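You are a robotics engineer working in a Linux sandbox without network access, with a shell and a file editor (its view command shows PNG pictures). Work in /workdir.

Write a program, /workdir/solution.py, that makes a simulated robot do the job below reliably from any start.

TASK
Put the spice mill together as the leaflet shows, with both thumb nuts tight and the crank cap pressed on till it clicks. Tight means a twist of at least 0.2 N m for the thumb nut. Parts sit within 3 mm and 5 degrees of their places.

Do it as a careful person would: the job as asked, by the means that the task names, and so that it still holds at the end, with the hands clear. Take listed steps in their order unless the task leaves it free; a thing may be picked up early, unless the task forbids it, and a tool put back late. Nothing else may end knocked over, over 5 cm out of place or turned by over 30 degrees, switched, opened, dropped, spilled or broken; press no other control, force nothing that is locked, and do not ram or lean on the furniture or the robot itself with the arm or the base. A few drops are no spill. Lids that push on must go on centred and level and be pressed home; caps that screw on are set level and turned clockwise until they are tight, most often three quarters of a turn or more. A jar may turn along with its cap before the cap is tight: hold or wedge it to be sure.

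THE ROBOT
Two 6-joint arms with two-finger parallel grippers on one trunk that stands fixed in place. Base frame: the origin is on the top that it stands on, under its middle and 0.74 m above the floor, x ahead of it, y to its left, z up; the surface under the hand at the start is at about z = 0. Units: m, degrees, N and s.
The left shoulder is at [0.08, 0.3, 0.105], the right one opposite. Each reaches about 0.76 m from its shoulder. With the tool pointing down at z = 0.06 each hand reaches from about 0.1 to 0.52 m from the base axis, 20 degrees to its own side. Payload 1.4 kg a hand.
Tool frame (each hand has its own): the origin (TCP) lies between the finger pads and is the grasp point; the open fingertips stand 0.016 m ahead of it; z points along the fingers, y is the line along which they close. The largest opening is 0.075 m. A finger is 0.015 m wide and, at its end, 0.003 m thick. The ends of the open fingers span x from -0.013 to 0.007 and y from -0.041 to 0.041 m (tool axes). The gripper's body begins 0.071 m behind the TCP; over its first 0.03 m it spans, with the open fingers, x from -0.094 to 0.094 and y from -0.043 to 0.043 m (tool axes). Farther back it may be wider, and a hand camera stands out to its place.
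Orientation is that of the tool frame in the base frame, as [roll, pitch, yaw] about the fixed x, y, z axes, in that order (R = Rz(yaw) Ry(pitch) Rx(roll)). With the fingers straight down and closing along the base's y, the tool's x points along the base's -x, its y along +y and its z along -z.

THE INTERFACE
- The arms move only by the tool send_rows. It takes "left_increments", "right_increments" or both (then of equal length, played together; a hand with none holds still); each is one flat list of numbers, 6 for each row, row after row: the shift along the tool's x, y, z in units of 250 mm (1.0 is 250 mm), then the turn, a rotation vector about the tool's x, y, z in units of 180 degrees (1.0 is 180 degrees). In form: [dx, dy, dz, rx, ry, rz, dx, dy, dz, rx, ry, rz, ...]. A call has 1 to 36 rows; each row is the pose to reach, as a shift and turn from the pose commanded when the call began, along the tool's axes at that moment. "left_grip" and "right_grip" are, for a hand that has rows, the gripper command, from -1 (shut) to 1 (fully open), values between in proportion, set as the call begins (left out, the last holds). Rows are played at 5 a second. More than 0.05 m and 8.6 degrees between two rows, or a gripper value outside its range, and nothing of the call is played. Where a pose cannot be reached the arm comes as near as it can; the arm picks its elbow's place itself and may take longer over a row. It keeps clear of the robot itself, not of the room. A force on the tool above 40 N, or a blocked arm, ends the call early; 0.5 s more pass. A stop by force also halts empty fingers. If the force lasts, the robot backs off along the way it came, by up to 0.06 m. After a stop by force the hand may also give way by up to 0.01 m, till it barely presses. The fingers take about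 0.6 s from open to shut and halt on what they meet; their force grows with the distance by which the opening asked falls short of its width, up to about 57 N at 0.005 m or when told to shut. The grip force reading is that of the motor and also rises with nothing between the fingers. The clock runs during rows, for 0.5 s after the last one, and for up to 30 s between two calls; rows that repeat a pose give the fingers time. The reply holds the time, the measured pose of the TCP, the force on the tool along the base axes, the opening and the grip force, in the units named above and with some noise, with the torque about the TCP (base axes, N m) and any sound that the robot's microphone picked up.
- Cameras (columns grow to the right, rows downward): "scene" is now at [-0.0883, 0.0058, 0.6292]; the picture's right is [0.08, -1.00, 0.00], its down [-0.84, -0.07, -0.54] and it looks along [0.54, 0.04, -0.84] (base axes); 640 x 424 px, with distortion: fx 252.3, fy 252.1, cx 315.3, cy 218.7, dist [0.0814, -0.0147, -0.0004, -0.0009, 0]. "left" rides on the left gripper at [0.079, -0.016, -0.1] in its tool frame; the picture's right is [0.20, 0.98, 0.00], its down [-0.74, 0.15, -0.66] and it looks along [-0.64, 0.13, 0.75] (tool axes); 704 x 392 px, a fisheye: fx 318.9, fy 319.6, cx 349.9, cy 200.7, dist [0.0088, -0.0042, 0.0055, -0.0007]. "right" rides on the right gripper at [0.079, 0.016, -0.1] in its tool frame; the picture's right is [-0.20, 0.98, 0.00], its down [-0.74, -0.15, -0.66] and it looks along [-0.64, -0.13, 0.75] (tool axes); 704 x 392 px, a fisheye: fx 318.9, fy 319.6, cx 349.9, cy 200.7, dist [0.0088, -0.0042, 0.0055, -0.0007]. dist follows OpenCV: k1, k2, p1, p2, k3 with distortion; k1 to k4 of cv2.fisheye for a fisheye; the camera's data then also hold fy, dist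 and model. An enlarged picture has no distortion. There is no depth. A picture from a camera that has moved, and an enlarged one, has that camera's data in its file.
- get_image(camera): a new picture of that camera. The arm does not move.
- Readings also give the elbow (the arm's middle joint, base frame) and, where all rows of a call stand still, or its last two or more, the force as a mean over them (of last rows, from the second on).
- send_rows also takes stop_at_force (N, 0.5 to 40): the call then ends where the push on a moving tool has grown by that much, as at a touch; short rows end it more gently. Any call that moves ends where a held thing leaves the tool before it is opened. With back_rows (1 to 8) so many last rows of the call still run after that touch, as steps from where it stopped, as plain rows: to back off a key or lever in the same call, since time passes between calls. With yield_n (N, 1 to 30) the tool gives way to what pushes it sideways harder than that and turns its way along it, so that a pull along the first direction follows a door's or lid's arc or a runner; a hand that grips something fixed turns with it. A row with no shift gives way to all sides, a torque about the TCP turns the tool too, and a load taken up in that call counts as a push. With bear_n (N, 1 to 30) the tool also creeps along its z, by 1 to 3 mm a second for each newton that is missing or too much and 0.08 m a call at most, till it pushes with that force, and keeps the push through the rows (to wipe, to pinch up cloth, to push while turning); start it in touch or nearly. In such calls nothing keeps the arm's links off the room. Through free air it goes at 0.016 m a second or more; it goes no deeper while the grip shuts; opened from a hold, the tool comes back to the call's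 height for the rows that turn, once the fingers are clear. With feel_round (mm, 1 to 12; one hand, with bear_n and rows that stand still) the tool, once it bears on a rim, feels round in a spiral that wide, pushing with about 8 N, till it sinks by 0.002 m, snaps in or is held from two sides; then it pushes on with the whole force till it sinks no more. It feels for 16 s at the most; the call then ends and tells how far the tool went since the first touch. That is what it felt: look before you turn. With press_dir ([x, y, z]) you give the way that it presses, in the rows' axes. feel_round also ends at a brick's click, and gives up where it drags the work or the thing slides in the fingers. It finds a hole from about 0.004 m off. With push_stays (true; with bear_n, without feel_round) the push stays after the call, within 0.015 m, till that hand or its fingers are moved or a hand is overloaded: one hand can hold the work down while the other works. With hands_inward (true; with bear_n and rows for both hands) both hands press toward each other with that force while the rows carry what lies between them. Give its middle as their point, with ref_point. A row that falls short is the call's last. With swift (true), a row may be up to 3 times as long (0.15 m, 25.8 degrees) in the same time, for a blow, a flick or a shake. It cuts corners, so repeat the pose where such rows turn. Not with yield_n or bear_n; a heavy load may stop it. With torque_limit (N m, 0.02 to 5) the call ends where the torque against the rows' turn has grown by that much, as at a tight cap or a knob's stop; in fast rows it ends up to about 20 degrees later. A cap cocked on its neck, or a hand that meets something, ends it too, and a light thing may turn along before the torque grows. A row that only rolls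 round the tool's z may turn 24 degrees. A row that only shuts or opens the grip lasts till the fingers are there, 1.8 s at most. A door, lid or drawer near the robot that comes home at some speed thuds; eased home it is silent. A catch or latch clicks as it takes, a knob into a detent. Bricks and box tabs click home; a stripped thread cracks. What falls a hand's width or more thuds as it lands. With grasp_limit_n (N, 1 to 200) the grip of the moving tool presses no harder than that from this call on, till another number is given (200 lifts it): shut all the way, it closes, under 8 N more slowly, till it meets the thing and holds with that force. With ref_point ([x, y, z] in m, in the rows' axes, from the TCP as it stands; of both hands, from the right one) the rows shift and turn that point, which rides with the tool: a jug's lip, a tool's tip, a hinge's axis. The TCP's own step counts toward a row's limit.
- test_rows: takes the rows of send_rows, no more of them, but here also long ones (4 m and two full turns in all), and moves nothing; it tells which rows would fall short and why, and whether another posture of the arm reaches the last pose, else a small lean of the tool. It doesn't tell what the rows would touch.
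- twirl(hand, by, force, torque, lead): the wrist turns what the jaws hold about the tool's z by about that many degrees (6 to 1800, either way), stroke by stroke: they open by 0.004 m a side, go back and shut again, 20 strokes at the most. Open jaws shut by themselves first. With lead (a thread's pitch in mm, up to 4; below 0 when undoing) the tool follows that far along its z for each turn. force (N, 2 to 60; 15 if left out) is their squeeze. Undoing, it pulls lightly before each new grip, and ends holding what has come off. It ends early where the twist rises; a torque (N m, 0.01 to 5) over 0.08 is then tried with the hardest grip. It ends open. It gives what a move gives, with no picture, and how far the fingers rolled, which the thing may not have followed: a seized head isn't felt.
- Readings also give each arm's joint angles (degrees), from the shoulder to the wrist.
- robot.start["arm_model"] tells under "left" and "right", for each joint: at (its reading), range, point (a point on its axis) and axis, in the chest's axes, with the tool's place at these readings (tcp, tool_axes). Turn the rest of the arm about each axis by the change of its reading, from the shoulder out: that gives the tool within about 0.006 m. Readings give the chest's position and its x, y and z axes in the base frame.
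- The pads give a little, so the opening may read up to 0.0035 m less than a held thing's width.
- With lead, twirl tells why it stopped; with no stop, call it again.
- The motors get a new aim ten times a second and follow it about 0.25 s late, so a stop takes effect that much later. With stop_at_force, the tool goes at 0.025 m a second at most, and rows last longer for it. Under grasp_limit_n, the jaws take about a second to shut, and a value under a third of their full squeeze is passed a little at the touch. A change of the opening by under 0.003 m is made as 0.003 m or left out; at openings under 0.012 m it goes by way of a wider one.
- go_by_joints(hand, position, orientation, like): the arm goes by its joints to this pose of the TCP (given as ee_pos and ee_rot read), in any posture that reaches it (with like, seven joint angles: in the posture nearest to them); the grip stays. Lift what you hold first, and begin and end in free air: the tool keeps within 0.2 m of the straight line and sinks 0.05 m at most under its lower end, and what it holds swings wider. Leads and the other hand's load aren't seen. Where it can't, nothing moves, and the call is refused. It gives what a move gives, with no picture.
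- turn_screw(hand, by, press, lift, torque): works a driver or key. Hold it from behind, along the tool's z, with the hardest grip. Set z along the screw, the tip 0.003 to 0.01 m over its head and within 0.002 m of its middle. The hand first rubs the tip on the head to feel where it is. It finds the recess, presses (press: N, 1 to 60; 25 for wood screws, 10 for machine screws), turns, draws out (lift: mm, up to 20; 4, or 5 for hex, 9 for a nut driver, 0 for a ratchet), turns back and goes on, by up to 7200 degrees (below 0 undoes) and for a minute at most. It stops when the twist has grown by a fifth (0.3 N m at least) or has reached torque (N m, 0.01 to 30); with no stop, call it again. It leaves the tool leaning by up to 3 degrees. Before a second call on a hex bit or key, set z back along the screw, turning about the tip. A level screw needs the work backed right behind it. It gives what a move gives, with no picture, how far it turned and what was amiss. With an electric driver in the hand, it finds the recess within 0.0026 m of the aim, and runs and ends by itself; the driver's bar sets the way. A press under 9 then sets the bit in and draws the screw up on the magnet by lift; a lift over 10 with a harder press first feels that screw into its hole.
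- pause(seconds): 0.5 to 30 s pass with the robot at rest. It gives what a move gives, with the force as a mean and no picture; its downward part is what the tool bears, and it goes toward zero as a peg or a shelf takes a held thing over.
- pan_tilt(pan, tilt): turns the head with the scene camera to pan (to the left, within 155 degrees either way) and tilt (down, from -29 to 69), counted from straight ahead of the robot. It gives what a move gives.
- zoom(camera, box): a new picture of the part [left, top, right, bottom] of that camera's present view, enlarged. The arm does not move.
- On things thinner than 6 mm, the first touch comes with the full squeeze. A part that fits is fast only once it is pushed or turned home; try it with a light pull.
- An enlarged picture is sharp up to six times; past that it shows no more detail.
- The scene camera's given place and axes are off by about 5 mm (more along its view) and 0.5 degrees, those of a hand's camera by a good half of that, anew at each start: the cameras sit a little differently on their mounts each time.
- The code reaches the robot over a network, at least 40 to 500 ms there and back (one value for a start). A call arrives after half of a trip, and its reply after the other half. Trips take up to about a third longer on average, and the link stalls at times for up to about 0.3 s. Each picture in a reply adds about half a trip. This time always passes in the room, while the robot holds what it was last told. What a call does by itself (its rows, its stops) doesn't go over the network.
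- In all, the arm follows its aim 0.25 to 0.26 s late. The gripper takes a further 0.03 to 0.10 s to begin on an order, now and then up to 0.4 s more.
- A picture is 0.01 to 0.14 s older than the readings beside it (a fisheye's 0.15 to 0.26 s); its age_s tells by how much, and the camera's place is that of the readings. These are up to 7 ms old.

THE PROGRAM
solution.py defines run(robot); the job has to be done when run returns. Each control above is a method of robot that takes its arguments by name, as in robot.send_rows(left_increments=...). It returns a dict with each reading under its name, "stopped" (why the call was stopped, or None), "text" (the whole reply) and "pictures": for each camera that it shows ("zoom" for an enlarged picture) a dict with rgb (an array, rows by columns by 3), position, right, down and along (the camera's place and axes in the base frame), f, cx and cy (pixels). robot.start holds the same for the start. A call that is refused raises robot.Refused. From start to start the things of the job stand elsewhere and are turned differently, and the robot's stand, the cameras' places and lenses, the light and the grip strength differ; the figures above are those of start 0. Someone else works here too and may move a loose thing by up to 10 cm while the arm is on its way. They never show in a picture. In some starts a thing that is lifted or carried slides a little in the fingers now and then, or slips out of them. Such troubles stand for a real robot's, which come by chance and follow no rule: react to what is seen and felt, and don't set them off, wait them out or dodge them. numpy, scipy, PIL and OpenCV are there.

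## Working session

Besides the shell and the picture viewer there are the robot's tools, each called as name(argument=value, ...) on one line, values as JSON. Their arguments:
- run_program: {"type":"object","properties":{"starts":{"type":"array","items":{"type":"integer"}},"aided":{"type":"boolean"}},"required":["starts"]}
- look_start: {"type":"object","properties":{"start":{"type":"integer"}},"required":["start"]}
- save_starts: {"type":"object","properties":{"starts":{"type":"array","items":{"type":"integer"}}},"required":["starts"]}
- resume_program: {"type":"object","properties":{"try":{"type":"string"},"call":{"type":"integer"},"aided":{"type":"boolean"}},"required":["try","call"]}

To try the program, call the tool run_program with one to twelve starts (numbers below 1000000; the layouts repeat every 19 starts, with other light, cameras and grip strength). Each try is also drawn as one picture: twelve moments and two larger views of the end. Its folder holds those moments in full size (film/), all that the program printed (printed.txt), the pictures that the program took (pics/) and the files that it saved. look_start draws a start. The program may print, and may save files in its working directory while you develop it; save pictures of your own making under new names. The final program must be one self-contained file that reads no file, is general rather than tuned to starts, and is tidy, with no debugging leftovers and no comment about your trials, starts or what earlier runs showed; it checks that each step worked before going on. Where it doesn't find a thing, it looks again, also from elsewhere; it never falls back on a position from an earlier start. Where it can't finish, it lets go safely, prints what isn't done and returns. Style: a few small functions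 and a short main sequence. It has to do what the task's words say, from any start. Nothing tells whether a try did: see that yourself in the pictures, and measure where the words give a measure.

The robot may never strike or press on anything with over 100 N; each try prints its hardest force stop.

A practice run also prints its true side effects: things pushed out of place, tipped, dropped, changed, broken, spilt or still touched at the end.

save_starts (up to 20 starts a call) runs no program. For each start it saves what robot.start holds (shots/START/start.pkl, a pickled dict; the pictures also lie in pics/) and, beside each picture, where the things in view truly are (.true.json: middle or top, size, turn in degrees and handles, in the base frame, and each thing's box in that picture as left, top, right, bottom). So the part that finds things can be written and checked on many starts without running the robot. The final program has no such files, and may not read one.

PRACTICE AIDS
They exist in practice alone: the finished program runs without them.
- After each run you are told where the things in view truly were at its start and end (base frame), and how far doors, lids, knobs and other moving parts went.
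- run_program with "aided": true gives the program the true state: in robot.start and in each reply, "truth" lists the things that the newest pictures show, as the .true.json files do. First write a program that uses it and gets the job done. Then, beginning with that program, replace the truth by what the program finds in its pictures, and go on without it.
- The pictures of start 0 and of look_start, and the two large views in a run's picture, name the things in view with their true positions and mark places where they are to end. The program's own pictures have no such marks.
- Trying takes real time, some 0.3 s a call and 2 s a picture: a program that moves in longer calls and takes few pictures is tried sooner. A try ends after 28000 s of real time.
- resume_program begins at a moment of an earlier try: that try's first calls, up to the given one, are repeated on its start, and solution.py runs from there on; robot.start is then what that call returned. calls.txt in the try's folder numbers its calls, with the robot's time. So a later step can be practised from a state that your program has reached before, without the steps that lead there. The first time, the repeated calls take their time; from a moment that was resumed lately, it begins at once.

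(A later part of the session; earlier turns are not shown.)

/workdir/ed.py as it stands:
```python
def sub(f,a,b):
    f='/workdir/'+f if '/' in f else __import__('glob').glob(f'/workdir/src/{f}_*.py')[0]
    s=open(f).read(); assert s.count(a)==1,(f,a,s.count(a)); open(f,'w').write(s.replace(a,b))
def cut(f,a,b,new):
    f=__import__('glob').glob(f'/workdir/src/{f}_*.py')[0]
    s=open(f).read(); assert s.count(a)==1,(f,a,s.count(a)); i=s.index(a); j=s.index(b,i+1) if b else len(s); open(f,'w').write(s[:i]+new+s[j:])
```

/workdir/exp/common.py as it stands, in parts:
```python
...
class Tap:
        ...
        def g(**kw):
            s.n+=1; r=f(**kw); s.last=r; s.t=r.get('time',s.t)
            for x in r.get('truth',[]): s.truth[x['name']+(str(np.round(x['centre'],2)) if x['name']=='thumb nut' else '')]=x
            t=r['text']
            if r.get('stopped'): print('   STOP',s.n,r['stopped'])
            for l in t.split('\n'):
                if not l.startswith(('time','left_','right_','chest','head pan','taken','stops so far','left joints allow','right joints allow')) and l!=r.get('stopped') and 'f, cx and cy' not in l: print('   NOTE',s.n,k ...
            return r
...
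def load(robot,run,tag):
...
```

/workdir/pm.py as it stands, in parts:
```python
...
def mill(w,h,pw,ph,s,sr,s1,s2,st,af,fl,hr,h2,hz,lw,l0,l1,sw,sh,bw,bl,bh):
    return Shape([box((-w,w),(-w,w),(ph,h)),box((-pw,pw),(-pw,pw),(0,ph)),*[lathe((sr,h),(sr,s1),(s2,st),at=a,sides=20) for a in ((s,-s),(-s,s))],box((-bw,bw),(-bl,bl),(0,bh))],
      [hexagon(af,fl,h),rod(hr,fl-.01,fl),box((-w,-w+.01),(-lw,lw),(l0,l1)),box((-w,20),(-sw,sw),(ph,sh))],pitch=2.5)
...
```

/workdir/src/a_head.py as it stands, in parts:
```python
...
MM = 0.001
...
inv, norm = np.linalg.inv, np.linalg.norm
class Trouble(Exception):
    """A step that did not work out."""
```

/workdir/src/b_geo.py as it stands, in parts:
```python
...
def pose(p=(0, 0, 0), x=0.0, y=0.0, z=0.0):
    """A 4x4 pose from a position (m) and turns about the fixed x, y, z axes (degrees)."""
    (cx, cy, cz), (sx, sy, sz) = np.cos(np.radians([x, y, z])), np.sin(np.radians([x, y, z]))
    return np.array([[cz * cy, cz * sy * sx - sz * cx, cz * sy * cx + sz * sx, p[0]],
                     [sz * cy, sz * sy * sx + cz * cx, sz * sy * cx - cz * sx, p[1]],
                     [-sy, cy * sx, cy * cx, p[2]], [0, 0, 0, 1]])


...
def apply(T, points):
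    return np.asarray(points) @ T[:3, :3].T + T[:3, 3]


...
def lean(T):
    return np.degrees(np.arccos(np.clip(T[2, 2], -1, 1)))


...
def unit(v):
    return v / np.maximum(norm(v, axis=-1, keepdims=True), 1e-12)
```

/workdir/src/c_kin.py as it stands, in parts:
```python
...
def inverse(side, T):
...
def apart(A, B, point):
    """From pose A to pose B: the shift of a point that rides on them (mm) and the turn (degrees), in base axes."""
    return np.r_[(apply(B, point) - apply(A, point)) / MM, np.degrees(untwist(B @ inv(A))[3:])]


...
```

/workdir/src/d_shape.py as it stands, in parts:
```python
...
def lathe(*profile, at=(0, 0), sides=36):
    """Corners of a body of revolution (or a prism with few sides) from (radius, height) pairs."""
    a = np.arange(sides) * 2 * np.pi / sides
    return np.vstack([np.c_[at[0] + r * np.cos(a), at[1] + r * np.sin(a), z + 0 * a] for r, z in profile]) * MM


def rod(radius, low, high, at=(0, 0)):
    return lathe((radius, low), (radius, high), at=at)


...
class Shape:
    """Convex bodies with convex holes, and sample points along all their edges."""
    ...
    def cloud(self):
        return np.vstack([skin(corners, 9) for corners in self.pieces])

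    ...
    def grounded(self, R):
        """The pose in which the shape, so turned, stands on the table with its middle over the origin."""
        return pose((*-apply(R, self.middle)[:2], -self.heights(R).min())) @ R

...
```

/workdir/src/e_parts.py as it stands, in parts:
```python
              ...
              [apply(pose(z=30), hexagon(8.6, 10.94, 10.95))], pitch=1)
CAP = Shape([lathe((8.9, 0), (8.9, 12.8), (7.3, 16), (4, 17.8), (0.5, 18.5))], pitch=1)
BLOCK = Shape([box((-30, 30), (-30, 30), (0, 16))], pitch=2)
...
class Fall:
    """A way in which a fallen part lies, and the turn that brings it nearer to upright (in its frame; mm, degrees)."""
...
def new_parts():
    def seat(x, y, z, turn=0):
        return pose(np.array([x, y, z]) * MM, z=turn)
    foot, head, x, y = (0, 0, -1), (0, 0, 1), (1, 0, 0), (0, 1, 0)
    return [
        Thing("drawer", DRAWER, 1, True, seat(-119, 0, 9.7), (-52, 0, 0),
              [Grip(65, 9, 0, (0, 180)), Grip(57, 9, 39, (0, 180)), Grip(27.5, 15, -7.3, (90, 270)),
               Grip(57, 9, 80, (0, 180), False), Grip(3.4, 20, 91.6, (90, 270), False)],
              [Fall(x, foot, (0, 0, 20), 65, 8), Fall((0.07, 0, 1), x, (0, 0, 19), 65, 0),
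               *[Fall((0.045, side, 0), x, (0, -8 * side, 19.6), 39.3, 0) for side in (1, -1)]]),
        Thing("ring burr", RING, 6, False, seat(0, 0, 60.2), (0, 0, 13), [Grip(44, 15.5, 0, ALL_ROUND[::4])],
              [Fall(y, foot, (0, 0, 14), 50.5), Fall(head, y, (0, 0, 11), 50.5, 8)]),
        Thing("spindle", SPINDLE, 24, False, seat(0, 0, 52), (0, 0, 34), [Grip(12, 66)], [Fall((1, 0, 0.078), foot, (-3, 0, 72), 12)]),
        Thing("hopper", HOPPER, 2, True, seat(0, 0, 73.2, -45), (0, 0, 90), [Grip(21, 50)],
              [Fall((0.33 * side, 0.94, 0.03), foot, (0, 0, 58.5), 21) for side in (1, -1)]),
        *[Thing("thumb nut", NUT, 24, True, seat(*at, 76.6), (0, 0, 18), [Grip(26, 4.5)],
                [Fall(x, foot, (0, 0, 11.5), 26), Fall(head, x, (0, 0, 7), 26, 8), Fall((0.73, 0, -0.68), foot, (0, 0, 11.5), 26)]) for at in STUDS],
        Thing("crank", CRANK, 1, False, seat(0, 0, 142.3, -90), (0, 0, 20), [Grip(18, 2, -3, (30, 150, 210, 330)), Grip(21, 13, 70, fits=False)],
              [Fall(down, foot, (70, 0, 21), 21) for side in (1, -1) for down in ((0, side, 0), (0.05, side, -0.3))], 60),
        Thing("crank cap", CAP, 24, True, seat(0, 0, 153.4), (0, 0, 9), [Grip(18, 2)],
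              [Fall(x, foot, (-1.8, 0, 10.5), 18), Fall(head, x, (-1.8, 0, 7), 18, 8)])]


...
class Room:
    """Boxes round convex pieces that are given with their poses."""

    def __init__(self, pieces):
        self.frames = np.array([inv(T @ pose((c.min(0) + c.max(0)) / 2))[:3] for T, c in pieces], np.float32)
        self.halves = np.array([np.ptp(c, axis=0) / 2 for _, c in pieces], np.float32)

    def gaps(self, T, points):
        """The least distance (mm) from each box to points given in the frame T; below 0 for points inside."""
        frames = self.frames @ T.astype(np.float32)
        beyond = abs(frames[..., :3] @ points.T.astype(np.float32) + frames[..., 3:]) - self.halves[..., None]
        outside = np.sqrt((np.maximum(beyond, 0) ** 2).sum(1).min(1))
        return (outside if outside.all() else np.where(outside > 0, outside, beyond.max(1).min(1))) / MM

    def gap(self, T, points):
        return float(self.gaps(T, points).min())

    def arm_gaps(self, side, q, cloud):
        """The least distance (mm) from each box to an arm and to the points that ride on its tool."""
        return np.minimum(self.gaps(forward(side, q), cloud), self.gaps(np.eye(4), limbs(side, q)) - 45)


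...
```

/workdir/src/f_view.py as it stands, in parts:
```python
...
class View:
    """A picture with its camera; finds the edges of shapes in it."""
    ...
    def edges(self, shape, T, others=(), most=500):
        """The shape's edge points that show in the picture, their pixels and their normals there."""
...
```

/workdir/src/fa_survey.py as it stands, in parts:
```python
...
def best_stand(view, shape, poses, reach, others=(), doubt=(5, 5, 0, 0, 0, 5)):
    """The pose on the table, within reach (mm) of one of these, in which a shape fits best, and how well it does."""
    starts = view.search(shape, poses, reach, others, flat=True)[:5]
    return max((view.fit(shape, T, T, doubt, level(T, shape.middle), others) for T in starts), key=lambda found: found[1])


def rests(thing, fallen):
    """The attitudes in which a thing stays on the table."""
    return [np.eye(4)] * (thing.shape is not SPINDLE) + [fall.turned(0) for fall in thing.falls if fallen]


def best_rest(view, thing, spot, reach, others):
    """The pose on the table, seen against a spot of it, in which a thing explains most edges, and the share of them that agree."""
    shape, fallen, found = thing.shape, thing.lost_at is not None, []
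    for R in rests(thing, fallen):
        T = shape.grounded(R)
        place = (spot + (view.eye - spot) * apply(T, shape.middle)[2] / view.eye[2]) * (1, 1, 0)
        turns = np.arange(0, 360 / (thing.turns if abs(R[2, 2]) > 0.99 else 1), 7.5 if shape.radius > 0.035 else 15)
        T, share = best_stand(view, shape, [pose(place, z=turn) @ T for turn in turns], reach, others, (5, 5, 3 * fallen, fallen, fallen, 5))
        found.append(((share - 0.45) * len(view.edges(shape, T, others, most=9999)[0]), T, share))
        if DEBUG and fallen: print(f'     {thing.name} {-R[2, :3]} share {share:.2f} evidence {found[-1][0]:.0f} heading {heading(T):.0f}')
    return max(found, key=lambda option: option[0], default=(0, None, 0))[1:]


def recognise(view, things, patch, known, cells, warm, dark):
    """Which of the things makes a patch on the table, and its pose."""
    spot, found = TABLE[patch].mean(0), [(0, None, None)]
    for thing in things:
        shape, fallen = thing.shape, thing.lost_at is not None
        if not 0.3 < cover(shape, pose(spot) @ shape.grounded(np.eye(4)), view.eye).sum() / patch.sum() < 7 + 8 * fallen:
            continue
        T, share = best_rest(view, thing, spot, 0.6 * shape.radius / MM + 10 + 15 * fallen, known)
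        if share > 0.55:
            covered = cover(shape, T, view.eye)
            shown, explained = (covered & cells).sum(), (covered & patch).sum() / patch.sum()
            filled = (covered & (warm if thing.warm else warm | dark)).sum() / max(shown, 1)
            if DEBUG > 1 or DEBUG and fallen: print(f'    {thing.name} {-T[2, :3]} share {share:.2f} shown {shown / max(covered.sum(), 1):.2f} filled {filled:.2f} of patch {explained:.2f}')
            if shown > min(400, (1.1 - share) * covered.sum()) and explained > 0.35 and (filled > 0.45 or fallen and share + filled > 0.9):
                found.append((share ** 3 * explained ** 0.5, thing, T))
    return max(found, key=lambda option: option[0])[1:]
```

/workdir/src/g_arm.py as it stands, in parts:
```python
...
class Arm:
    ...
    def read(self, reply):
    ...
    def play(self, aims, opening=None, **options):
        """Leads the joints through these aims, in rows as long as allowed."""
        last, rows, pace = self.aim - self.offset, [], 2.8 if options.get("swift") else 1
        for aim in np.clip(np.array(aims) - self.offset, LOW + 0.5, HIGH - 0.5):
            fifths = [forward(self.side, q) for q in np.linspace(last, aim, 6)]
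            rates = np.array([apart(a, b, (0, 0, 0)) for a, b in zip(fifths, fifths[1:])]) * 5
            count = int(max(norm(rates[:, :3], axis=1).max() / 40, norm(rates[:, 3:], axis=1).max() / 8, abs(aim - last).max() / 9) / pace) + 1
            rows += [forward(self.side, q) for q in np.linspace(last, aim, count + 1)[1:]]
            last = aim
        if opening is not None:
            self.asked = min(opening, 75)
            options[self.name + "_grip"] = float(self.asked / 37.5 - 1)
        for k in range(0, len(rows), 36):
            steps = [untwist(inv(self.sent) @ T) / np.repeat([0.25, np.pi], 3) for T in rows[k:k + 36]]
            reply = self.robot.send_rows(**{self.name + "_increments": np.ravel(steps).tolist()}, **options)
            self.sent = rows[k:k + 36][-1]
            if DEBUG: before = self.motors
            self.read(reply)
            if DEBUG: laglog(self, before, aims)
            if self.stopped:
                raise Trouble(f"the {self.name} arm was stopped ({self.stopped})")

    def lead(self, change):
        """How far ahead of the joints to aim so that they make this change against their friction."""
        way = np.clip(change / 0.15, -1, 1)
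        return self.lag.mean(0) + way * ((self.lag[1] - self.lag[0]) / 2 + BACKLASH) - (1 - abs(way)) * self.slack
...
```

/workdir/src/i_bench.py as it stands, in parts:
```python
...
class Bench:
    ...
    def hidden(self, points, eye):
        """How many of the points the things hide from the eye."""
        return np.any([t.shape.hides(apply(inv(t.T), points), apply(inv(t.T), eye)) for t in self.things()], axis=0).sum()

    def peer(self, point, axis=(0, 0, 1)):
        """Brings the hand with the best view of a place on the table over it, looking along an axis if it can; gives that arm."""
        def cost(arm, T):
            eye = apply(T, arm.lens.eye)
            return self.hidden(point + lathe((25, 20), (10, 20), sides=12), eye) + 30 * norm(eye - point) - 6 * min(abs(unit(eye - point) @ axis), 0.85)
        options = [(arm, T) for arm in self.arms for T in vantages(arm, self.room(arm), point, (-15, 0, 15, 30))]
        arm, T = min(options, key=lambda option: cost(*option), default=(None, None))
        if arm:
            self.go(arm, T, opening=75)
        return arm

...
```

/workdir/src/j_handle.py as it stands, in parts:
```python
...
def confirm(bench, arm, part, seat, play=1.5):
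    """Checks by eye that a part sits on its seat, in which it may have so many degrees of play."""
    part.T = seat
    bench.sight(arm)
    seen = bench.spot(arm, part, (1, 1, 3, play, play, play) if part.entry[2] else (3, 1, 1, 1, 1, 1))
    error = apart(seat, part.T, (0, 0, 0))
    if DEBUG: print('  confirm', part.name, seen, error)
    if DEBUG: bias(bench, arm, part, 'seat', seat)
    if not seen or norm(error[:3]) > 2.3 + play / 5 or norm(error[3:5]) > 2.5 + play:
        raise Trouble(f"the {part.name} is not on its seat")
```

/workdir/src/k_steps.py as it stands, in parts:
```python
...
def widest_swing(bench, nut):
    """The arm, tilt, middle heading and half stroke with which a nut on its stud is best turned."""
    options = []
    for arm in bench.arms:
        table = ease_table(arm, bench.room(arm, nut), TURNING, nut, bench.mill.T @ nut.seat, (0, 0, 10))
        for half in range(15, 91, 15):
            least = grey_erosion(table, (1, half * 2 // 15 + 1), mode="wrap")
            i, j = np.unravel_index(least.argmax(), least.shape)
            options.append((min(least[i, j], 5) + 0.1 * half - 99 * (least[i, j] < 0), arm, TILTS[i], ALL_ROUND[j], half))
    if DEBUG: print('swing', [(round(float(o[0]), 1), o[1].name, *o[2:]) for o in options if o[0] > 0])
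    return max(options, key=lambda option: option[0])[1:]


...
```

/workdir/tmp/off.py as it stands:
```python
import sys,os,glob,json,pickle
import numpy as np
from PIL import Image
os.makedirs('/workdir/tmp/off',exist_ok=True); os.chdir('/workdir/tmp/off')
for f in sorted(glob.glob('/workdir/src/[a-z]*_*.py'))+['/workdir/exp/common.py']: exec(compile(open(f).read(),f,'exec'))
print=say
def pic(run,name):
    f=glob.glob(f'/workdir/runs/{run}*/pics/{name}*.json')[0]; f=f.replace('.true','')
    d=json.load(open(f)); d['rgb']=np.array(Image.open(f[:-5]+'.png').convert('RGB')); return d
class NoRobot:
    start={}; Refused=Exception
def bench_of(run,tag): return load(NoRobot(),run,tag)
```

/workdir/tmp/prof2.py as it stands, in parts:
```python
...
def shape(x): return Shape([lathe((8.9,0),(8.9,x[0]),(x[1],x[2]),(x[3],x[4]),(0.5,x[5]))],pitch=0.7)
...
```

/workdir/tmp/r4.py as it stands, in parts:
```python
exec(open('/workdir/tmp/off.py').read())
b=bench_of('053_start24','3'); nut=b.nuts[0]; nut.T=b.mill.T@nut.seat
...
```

```bash
cd /workdir && python3 - <<'E'
from ed import *
sub('e','''CAP = Shape([lathe((8.9, 0), (8.9, 12.8), (7.3, 16), (4, 17.8), (0.5, 18.5))], pitch=1)''','''CAP = Shape([lathe((8.9, 0), (8.9, 12.8), (7.3, 16), (4, 17.8), (0.5, 18.3))], [rod(3.8, 0, 0.01)], pitch=1)''')
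sub('e','''[Fall((0.33 * side, 0.94, 0.03), foot, (0, 0, 58.5), 21) for side in (1, -1)]''','''[Fall((roll, 1, -0.115), foot, (0, 0, 58.5), 21) for roll in (0, 0.17, -0.17)]''')
sub('e','''    """Boxes round convex pieces that are given with their poses."""''','''    """Boxes round convex pieces that are given with their poses; none so slim as to pass between the points of a cloud."""''')
sub('e','''np.array([np.ptp(c, axis=0) / 2 for _, c in pieces], np.float32)''','''np.array([np.ptp(c, axis=0).clip((15 * MM, 15 * MM, 0)) / 2 for _, c in pieces], np.float32)''')
sub('fa','''(5, 5, 3 * fallen, fallen, fallen, 5))''','''(5, 5, 3 * fallen, 2 * fallen, 2 * fallen, 5))''')
sub('fa','''explained > 0.35 and (filled > 0.45 or fallen and share + filled > 0.9):''','''explained > 0.35 - 0.15 * fallen and filled > (0.8 - share if fallen else 0.45):''')
sub('g','''                raise Trouble(f"the {self.name} arm was stopped ({self.stopped})")
''','''                raise Trouble(f"the {self.name} arm was stopped ({self.stopped})")
        if abs(last - inverse(self.side, self.reading)).max() > 15:
            self.sent, self.sure = self.sent if self.sure else self.reading, False
            raise Trouble(f"the {self.name} arm is held up")
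''')
sub('i','''        """Brings the hand with the best view of a place on the table over it, looking along an axis if it can; gives that arm."""
        def cost(arm, T):
            eye = apply(T, arm.lens.eye)
            return self.hidden(point + lathe((25, 20), (10, 20), sides=12), eye) + 30 * norm(eye - point) - 6 * min(abs(unit(eye - point) @ axis), 0.85)
''','''        """Brings a hand over a place on the table, for a steep and free view that leans along an axis; gives that arm."""
        def cost(arm, T):
            ray = apply(T, arm.lens.eye) - point
            steep, along = min(unit(ray)[2], 0.9), min(abs(unit(ray) @ axis), 0.42)
            return self.hidden(point + lathe((25, 15), (10, 15), sides=12), point + ray) + 30 * norm(ray) - 14 * steep - 10 * along
''')
sub('k','min(least[i, j], 5) + 0.1 * half - 99','1.5 * min(least[i, j], 5) + 0.1 * half - 99')
sub('j','''    if not seen or norm(error[:3]) > 2.3 + play / 5 or norm(error[3:5]) > 2.5 + play:''','''    if not seen or abs(error[:3] @ out) > 2.3 + play / 5 or norm(error[:3]) > 5 or norm(error[3:5]) > 2.5 + play:''')
sub('j','''    error = apart(seat, part.T, (0, 0, 0))
    if DEBUG: print('  confirm\'''','''    error, out = apart(seat, part.T, (0, 0, 0)), unit(bench.mill.T[:3, :3] @ part.entry)
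    if DEBUG: print('  confirm\'''')
E
cat > tmp/r5.py <<'E'
exec(open('/workdir/tmp/off.py').read())
DEBUG=0
parts=new_parts()
for f in sorted(glob.glob('/workdir/runs/05*/view_*.pkl')):
    d=pickle.load(open(f,'rb')); part=parts[d['part']]
    if sys.argv[1] not in part.name: continue
    v=View(d['data'],d['T']); m=apply(d['PT'],part.shape.middle)
    ts=[t for t in d['truth'] or [] if t['name']==part.name and norm(np.array(t['centre'])-m)<.04]
    out=[]
    for R in rests(part,True):
        T=part.shape.grounded(R); spot=d['spot']
        place=(spot+(v.eye-spot)*apply(T,part.shape.middle)[2]/v.eye[2])*(1,1,0)
        turns=np.arange(0,360/(part.turns if abs(R[2,2])>.99 else 1),15)
        T,s=best_stand(v,part.shape,[pose(place,z=t)@T for t in turns],22,(),(5,5,3,2,2,5))
        out.append((round(lean(R)),s,len(v.edges(part.shape,T,(),9999)[0])))
    tl=ts[0]['tilt'] if ts else -1
    k=int(np.argmin([abs(o[0]-tl) for o in out])); mg=lambda g:g(out[k])-max(g(o) for i,o in enumerate(out) if i!=k)
    print(f[14:],tl,' '.join(f'{a}:{s:.2f}/{n}' for a,s,n in out),f'| {mg(lambda o:o[1]):.2f} {mg(lambda o:o[1]+.1*np.log(o[2]+1)):.2f}',flush=True)
E
(python3 tmp/r5.py cap > tmp/o1.txt & (python3 tmp/r5.py nut; python3 tmp/r5.py ring) > tmp/o2.txt; wait); cat tmp/o1.txt tmp/o2.txt; grep -h -B3 "^    drawer" runs/053*/log.txt | grep "^     drawer\|^    drawer" | head -0; grep -h "^     drawer" runs/053*/log.txt | awk '{printf "%s/%s ", $(NF-4), $(NF-2); if(NR%5==0) print ""}'
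```

```text
052_start20/view_166.pkl 86 0:0.69/94 90:0.92/100 180:0.20/201 | 0.23 0.24
052_start20/view_194.pkl 0 0:0.90/104 90:0.48/103 180:0.59/204 | 0.30 0.24
052_start20/view_309.pkl 90 0:0.54/93 90:0.68/200 180:0.31/199 | 0.14 0.21
052_start20/view_333.pkl 0 0:0.80/96 90:0.59/212 180:0.46/206 | 0.21 0.13
052_start21/view_120.pkl 90 0:0.58/103 90:0.82/123 180:0.40/204 | 0.24 0.26
052_start21/view_146.pkl 90 0:0.36/95 90:0.94/94 180:0.24/199 | 0.58 0.58
052_start21/view_169.pkl 0 0:0.95/96 90:0.57/213 180:0.33/204 | 0.38 0.30
052_start21/view_313.pkl 86 0:0.52/93 90:0.94/101 180:0.40/199 | 0.42 0.43
052_start22/view_167.pkl 0 0:0.88/105 90:0.51/101 180:0.61/204 | 0.27 0.21
052_start22/view_304.pkl 90 0:0.63/94 90:0.89/99 180:0.41/199 | 0.26 0.26
052_start22/view_330.pkl 0 0:0.91/104 90:0.52/103 180:0.58/204 | 0.33 0.26
052_start24/view_137.pkl 90 0:0.51/105 90:0.96/102 180:0.34/204 | 0.45 0.45
052_start24/view_160.pkl 0 0:0.87/103 90:0.50/211 180:0.52/204 | 0.35 0.28
052_start24/view_277.pkl 90 0:0.42/103 90:0.96/103 180:0.28/204 | 0.54 0.54
052_start24/view_301.pkl 0 0:0.89/102 90:0.51/103 180:0.57/204 | 0.33 0.26
053_start10/view_64.pkl 0 0:0.90/100 90:0.50/213 180:0.63/200 | 0.27 0.20
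053_start10/view_96.pkl 90 0:0.60/95 90:0.94/100 180:0.33/199 | 0.34 0.35
052_start20/view_116.pkl 90 0:0.38/231 90:0.74/272 180:0.39/256 47:0.44/230 | 0.29 0.31
052_start20/view_141.pkl 0 0:0.76/242 90:0.49/256 180:0.52/260 47:0.62/240 | 0.14 0.14
052_start20/view_265.pkl 90 0:0.44/228 90:0.79/227 180:0.41/254 47:0.44/242 | 0.35 0.34
052_start20/view_288.pkl 0 0:0.75/228 90:0.54/257 180:0.30/253 47:0.44/240 | 0.22 0.20
052_start20/view_92.pkl 180 0:0.49/229 90:0.51/226 180:0.77/253 47:0.50/226 | 0.26 0.27
052_start21/view_235.pkl 90 0:0.33/226 90:0.77/264 180:0.43/256 47:0.48/241 | 0.29 0.30
052_start21/view_260.pkl 90 0:0.42/228 90:0.78/226 180:0.36/255 47:0.46/240 | 0.32 0.31
052_start21/view_284.pkl 0 0:0.73/241 90:0.42/257 180:0.62/253 47:0.46/226 | 0.11 0.11
052_start21/view_71.pkl 90 0:0.38/229 90:0.76/226 180:0.40/255 47:0.41/242 | 0.35 0.34
052_start21/view_99.pkl 0 0:0.79/241 90:0.50/252 180:0.51/260 47:0.49/232 | 0.28 0.27
052_start22/view_115.pkl 90 0:0.32/229 90:0.77/224 180:0.31/254 47:0.44/259 | 0.33 0.32
052_start22/view_144.pkl 0 0:0.76/229 90:0.50/234 180:0.47/257 47:0.45/242 | 0.26 0.25
052_start22/view_225.pkl 180 0:0.52/241 90:0.48/257 180:0.67/256 47:0.48/226 | 0.15 0.15
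052_start22/view_257.pkl 90 0:0.45/220 90:0.74/256 180:0.45/271 47:0.45/242 | 0.29 0.29
052_start22/view_279.pkl 0 0:0.69/240 90:0.46/255 180:0.59/255 47:0.46/218 | 0.11 0.10
052_start22/view_70.pkl 180 0:0.66/241 90:0.50/255 180:0.78/260 47:0.50/218 | 0.12 0.12
052_start22/view_91.pkl 90 0:0.53/229 90:0.79/226 180:0.43/253 47:0.51/240 | 0.26 0.26
052_start24/view_117.pkl 0 0:0.67/240 90:0.45/257 180:0.61/255 47:0.47/225 | 0.05 0.05
052_start24/view_255.pkl 0 0:0.76/241 90:0.44/253 180:0.49/259 47:0.61/240 | 0.15 0.15
052_start24/view_72.pkl 90 0:0.38/227 90:0.77/263 180:0.41/254 47:0.45/240 | 0.31 0.32
052_start24/view_95.pkl 90 0:0.40/225 90:0.73/226 180:0.39/253 47:0.51/255 | 0.22 0.21
052_start20/view_192.pkl 0 0:0.65/333 90:0.28/365 180:0.32/333 | 0.33 0.33
052_start20/view_378.pkl 0 0:0.63/334 90:0.26/365 180:0.27/334 | 0.37 0.36
052_start21/view_396.pkl 180 0:0.25/365 90:0.40/125 180:0.66/365 | 0.26 0.37
052_start21/view_423.pkl 90 0:0.22/333 90:0.71/365 180:0.20/365 | 0.48 0.49
052_start21/view_446.pkl 90 0:0.22/365 90:0.72/365 180:0.18/365 | 0.50 0.50
052_start21/view_470.pkl 0 0:0.75/365 90:0.34/365 180:0.61/365 | 0.14 0.14
052_start24/view_359.pkl 0 0:0.65/335 90:0.37/333 180:0.54/335 | 0.12 0.12
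0.84/187 0.38/-20 0.77/90 0.65/56 0.47/10 
0.84/175 0.39/-14 0.75/72 0.49/11 0.46/2 
0.79/168 0.46/5 0.63/52 0.58/66 0.73/83 
0.83/194 0.41/-19 0.78/100 0.50/16 0.45/-0 
0.80/122 0.54/18 0.88/67 0.53/17 0.60/38 
0.52/35 0.37/-24 0.94/130 0.51/13 0.48/8 
0.53/41 0.58/45 0.96/145 0.48/8 0.60/60 
0.35/-51 0.97/159 0.37/-21 0.43/-6 0.48/8 
0.38/-33 0.88/173 0.44/-3 0.39/-18 0.39/-18 
0.77/160 0.51/24 0.81/102 0.61/65 0.53/22 
```

```bash
cd /workdir && ls && wc -l src/* && cat mk.sh && cat src/fa_survey*
```

```text
__pycache__
bund.py
bundle.py
calib_an.py
dev.py
dims.json
dims2.json
ed.py
exp
fing.py
kin0.py
kin1.py
mk.sh
models0.py
mont.py
old
pics
plot.py
pm.py
res.sh
runs
shots
solution.py
src
start0
tmp
tools.py
   21 src/a_head.py
   42 src/b_geo.py
   51 src/c_kin.py
  110 src/d_shape.py
  170 src/e_parts.py
  133 src/f_view.py
   80 src/fa_survey.py
  197 src/g_arm.py
  140 src/h_plan.py
  226 src/i_bench.py
  323 src/j_handle.py
  297 src/k_steps.py
 1790 total
#!/bin/bash
cd /workdir
export LC_ALL=C
cat src/[a-z]*_*.py exp/common.py "$@" > /workdir/solution.py
# ---------------------------------------------------------------- telling things from the table

CELL = 2 * MM
TABLE = np.stack([*np.mgrid[0:360, -310:310] * CELL, np.zeros((360, 620))], -1)


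def cover(shape, T, eye, margin=0):
    """The cells of the table that a shape hides from the eye, and a margin of cells round them."""
    mask = np.zeros(TABLE.shape[:2], np.uint8)
    for corners in shape.pieces:
        rays = apply(T, corners) - eye
        cells = (eye - TABLE[0, 0] + rays * eye[2] / np.maximum(-rays[:, 2:], 0.02))[:, 1::-1] / CELL
        cv2.fillConvexPoly(mask, cv2.convexHull(cells.round().astype(np.int32)), 1)
    return cv2.dilate(mask, np.ones((2 * margin + 1,) * 2)) > 0


def open_table(view, known):
    """The cells of the table that show in the view beside the known shapes."""
    cells = view.inside(view.pixels(TABLE)) & (unit(TABLE - view.eye) @ view.T[:3, 2] > 0.5)
    for shape, T in (*known, *view.blinds):
        cells &= ~cover(shape, T, view.eye, 3)
    return cells


def tints(view, cells):
    """Which of these cells look warm (wood, brass) and which dark (steel) against the bare table."""
    tone = np.log(cv2.remap(view.rgb, view.pixels(TABLE).astype(np.float32), None, cv2.INTER_LINEAR) + 8.0)
    tone -= np.median(tone[cells], axis=0)
    light = np.where(cells, tone.mean(2), 0).astype(np.float32)
    light -= cv2.morphologyEx(light, cv2.MORPH_CLOSE, np.ones((41, 41)))
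    return cells & (tone[..., 0] - tone[..., 2] > 0.4), cells & (light < -0.5)


def largest_patch(mask):
    count, labels, stats, _ = cv2.connectedComponentsWithStats(cv2.morphologyEx(mask.astype(np.uint8), cv2.MORPH_OPEN, np.ones((3, 3))))
    return labels == 1 + stats[1:, 4].argmax() if count > 1 and stats[1:, 4].max() >= 16 else None


def best_stand(view, shape, poses, reach, others=(), doubt=(5, 5, 0, 0, 0, 5)):
    """The pose on the table, within reach (mm) of one of these, in which a shape fits best, and how well it does."""
    starts = view.search(shape, poses, reach, others, flat=True)[:5]
    return max((view.fit(shape, T, T, doubt, level(T, shape.middle), others) for T in starts), key=lambda found: found[1])


def rests(thing, fallen):
    """The attitudes in which a thing stays on the table."""
    return [np.eye(4)] * (thing.shape is not SPINDLE) + [fall.turned(0) for fall in thing.falls if fallen]


def best_rest(view, thing, spot, reach, others):
    """The pose on the table, seen against a spot of it, in which a thing explains most edges, and the share of them that agree."""
    shape, fallen, found = thing.shape, thing.lost_at is not None, []
    for R in rests(thing, fallen):
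        T = shape.grounded(R)
        place = (spot + (view.eye - spot) * apply(T, shape.middle)[2] / view.eye[2]) * (1, 1, 0)
        turns = np.arange(0, 360 / (thing.turns if abs(R[2, 2]) > 0.99 else 1), 7.5 if shape.radius > 0.035 else 15)
        T, share = best_stand(view, shape, [pose(place, z=turn) @ T for turn in turns], reach, others, (5, 5, 3 * fallen, 2 * fallen, 2 * fallen, 5))
        found.append(((share - 0.45) * len(view.edges(shape, T, others, most=9999)[0]), T, share))
        if DEBUG and fallen: print(f'     {thing.name} {-R[2, :3]} share {share:.2f} evidence {found[-1][0]:.0f} heading {heading(T):.0f}')
    return max(found, key=lambda option: option[0], default=(0, None, 0))[1:]


def recognise(view, things, patch, known, cells, warm, dark):
    """Which of the things makes a patch on the table, and its pose."""
    spot, found = TABLE[patch].mean(0), [(0, None, None)]
    for thing in things:
        shape, fallen = thing.shape, thing.lost_at is not None
        if not 0.3 < cover(shape, pose(spot) @ shape.grounded(np.eye(4)), view.eye).sum() / patch.sum() < 7 + 8 * fallen:
            continue
        T, share = best_rest(view, thing, spot, 0.6 * shape.radius / MM + 10 + 15 * fallen, known)
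        if share > 0.55:
            covered = cover(shape, T, view.eye)
            shown, explained = (covered & cells).sum(), (covered & patch).sum() / patch.sum()
            filled = (covered & (warm if thing.warm else warm | dark)).sum() / max(shown, 1)
            if DEBUG > 1 or DEBUG and fallen: print(f'    {thing.name} {-T[2, :3]} share {share:.2f} shown {shown / max(covered.sum(), 1):.2f} filled {filled:.2f} of patch {explained:.2f}')
            if shown > min(400, (1.1 - share) * covered.sum()) and explained > 0.35 - 0.15 * fallen and filled > (0.8 - share if fallen else 0.45):
                found.append((share ** 3 * explained ** 0.5, thing, T))
    return max(found, key=lambda option: option[0])[1:]
```

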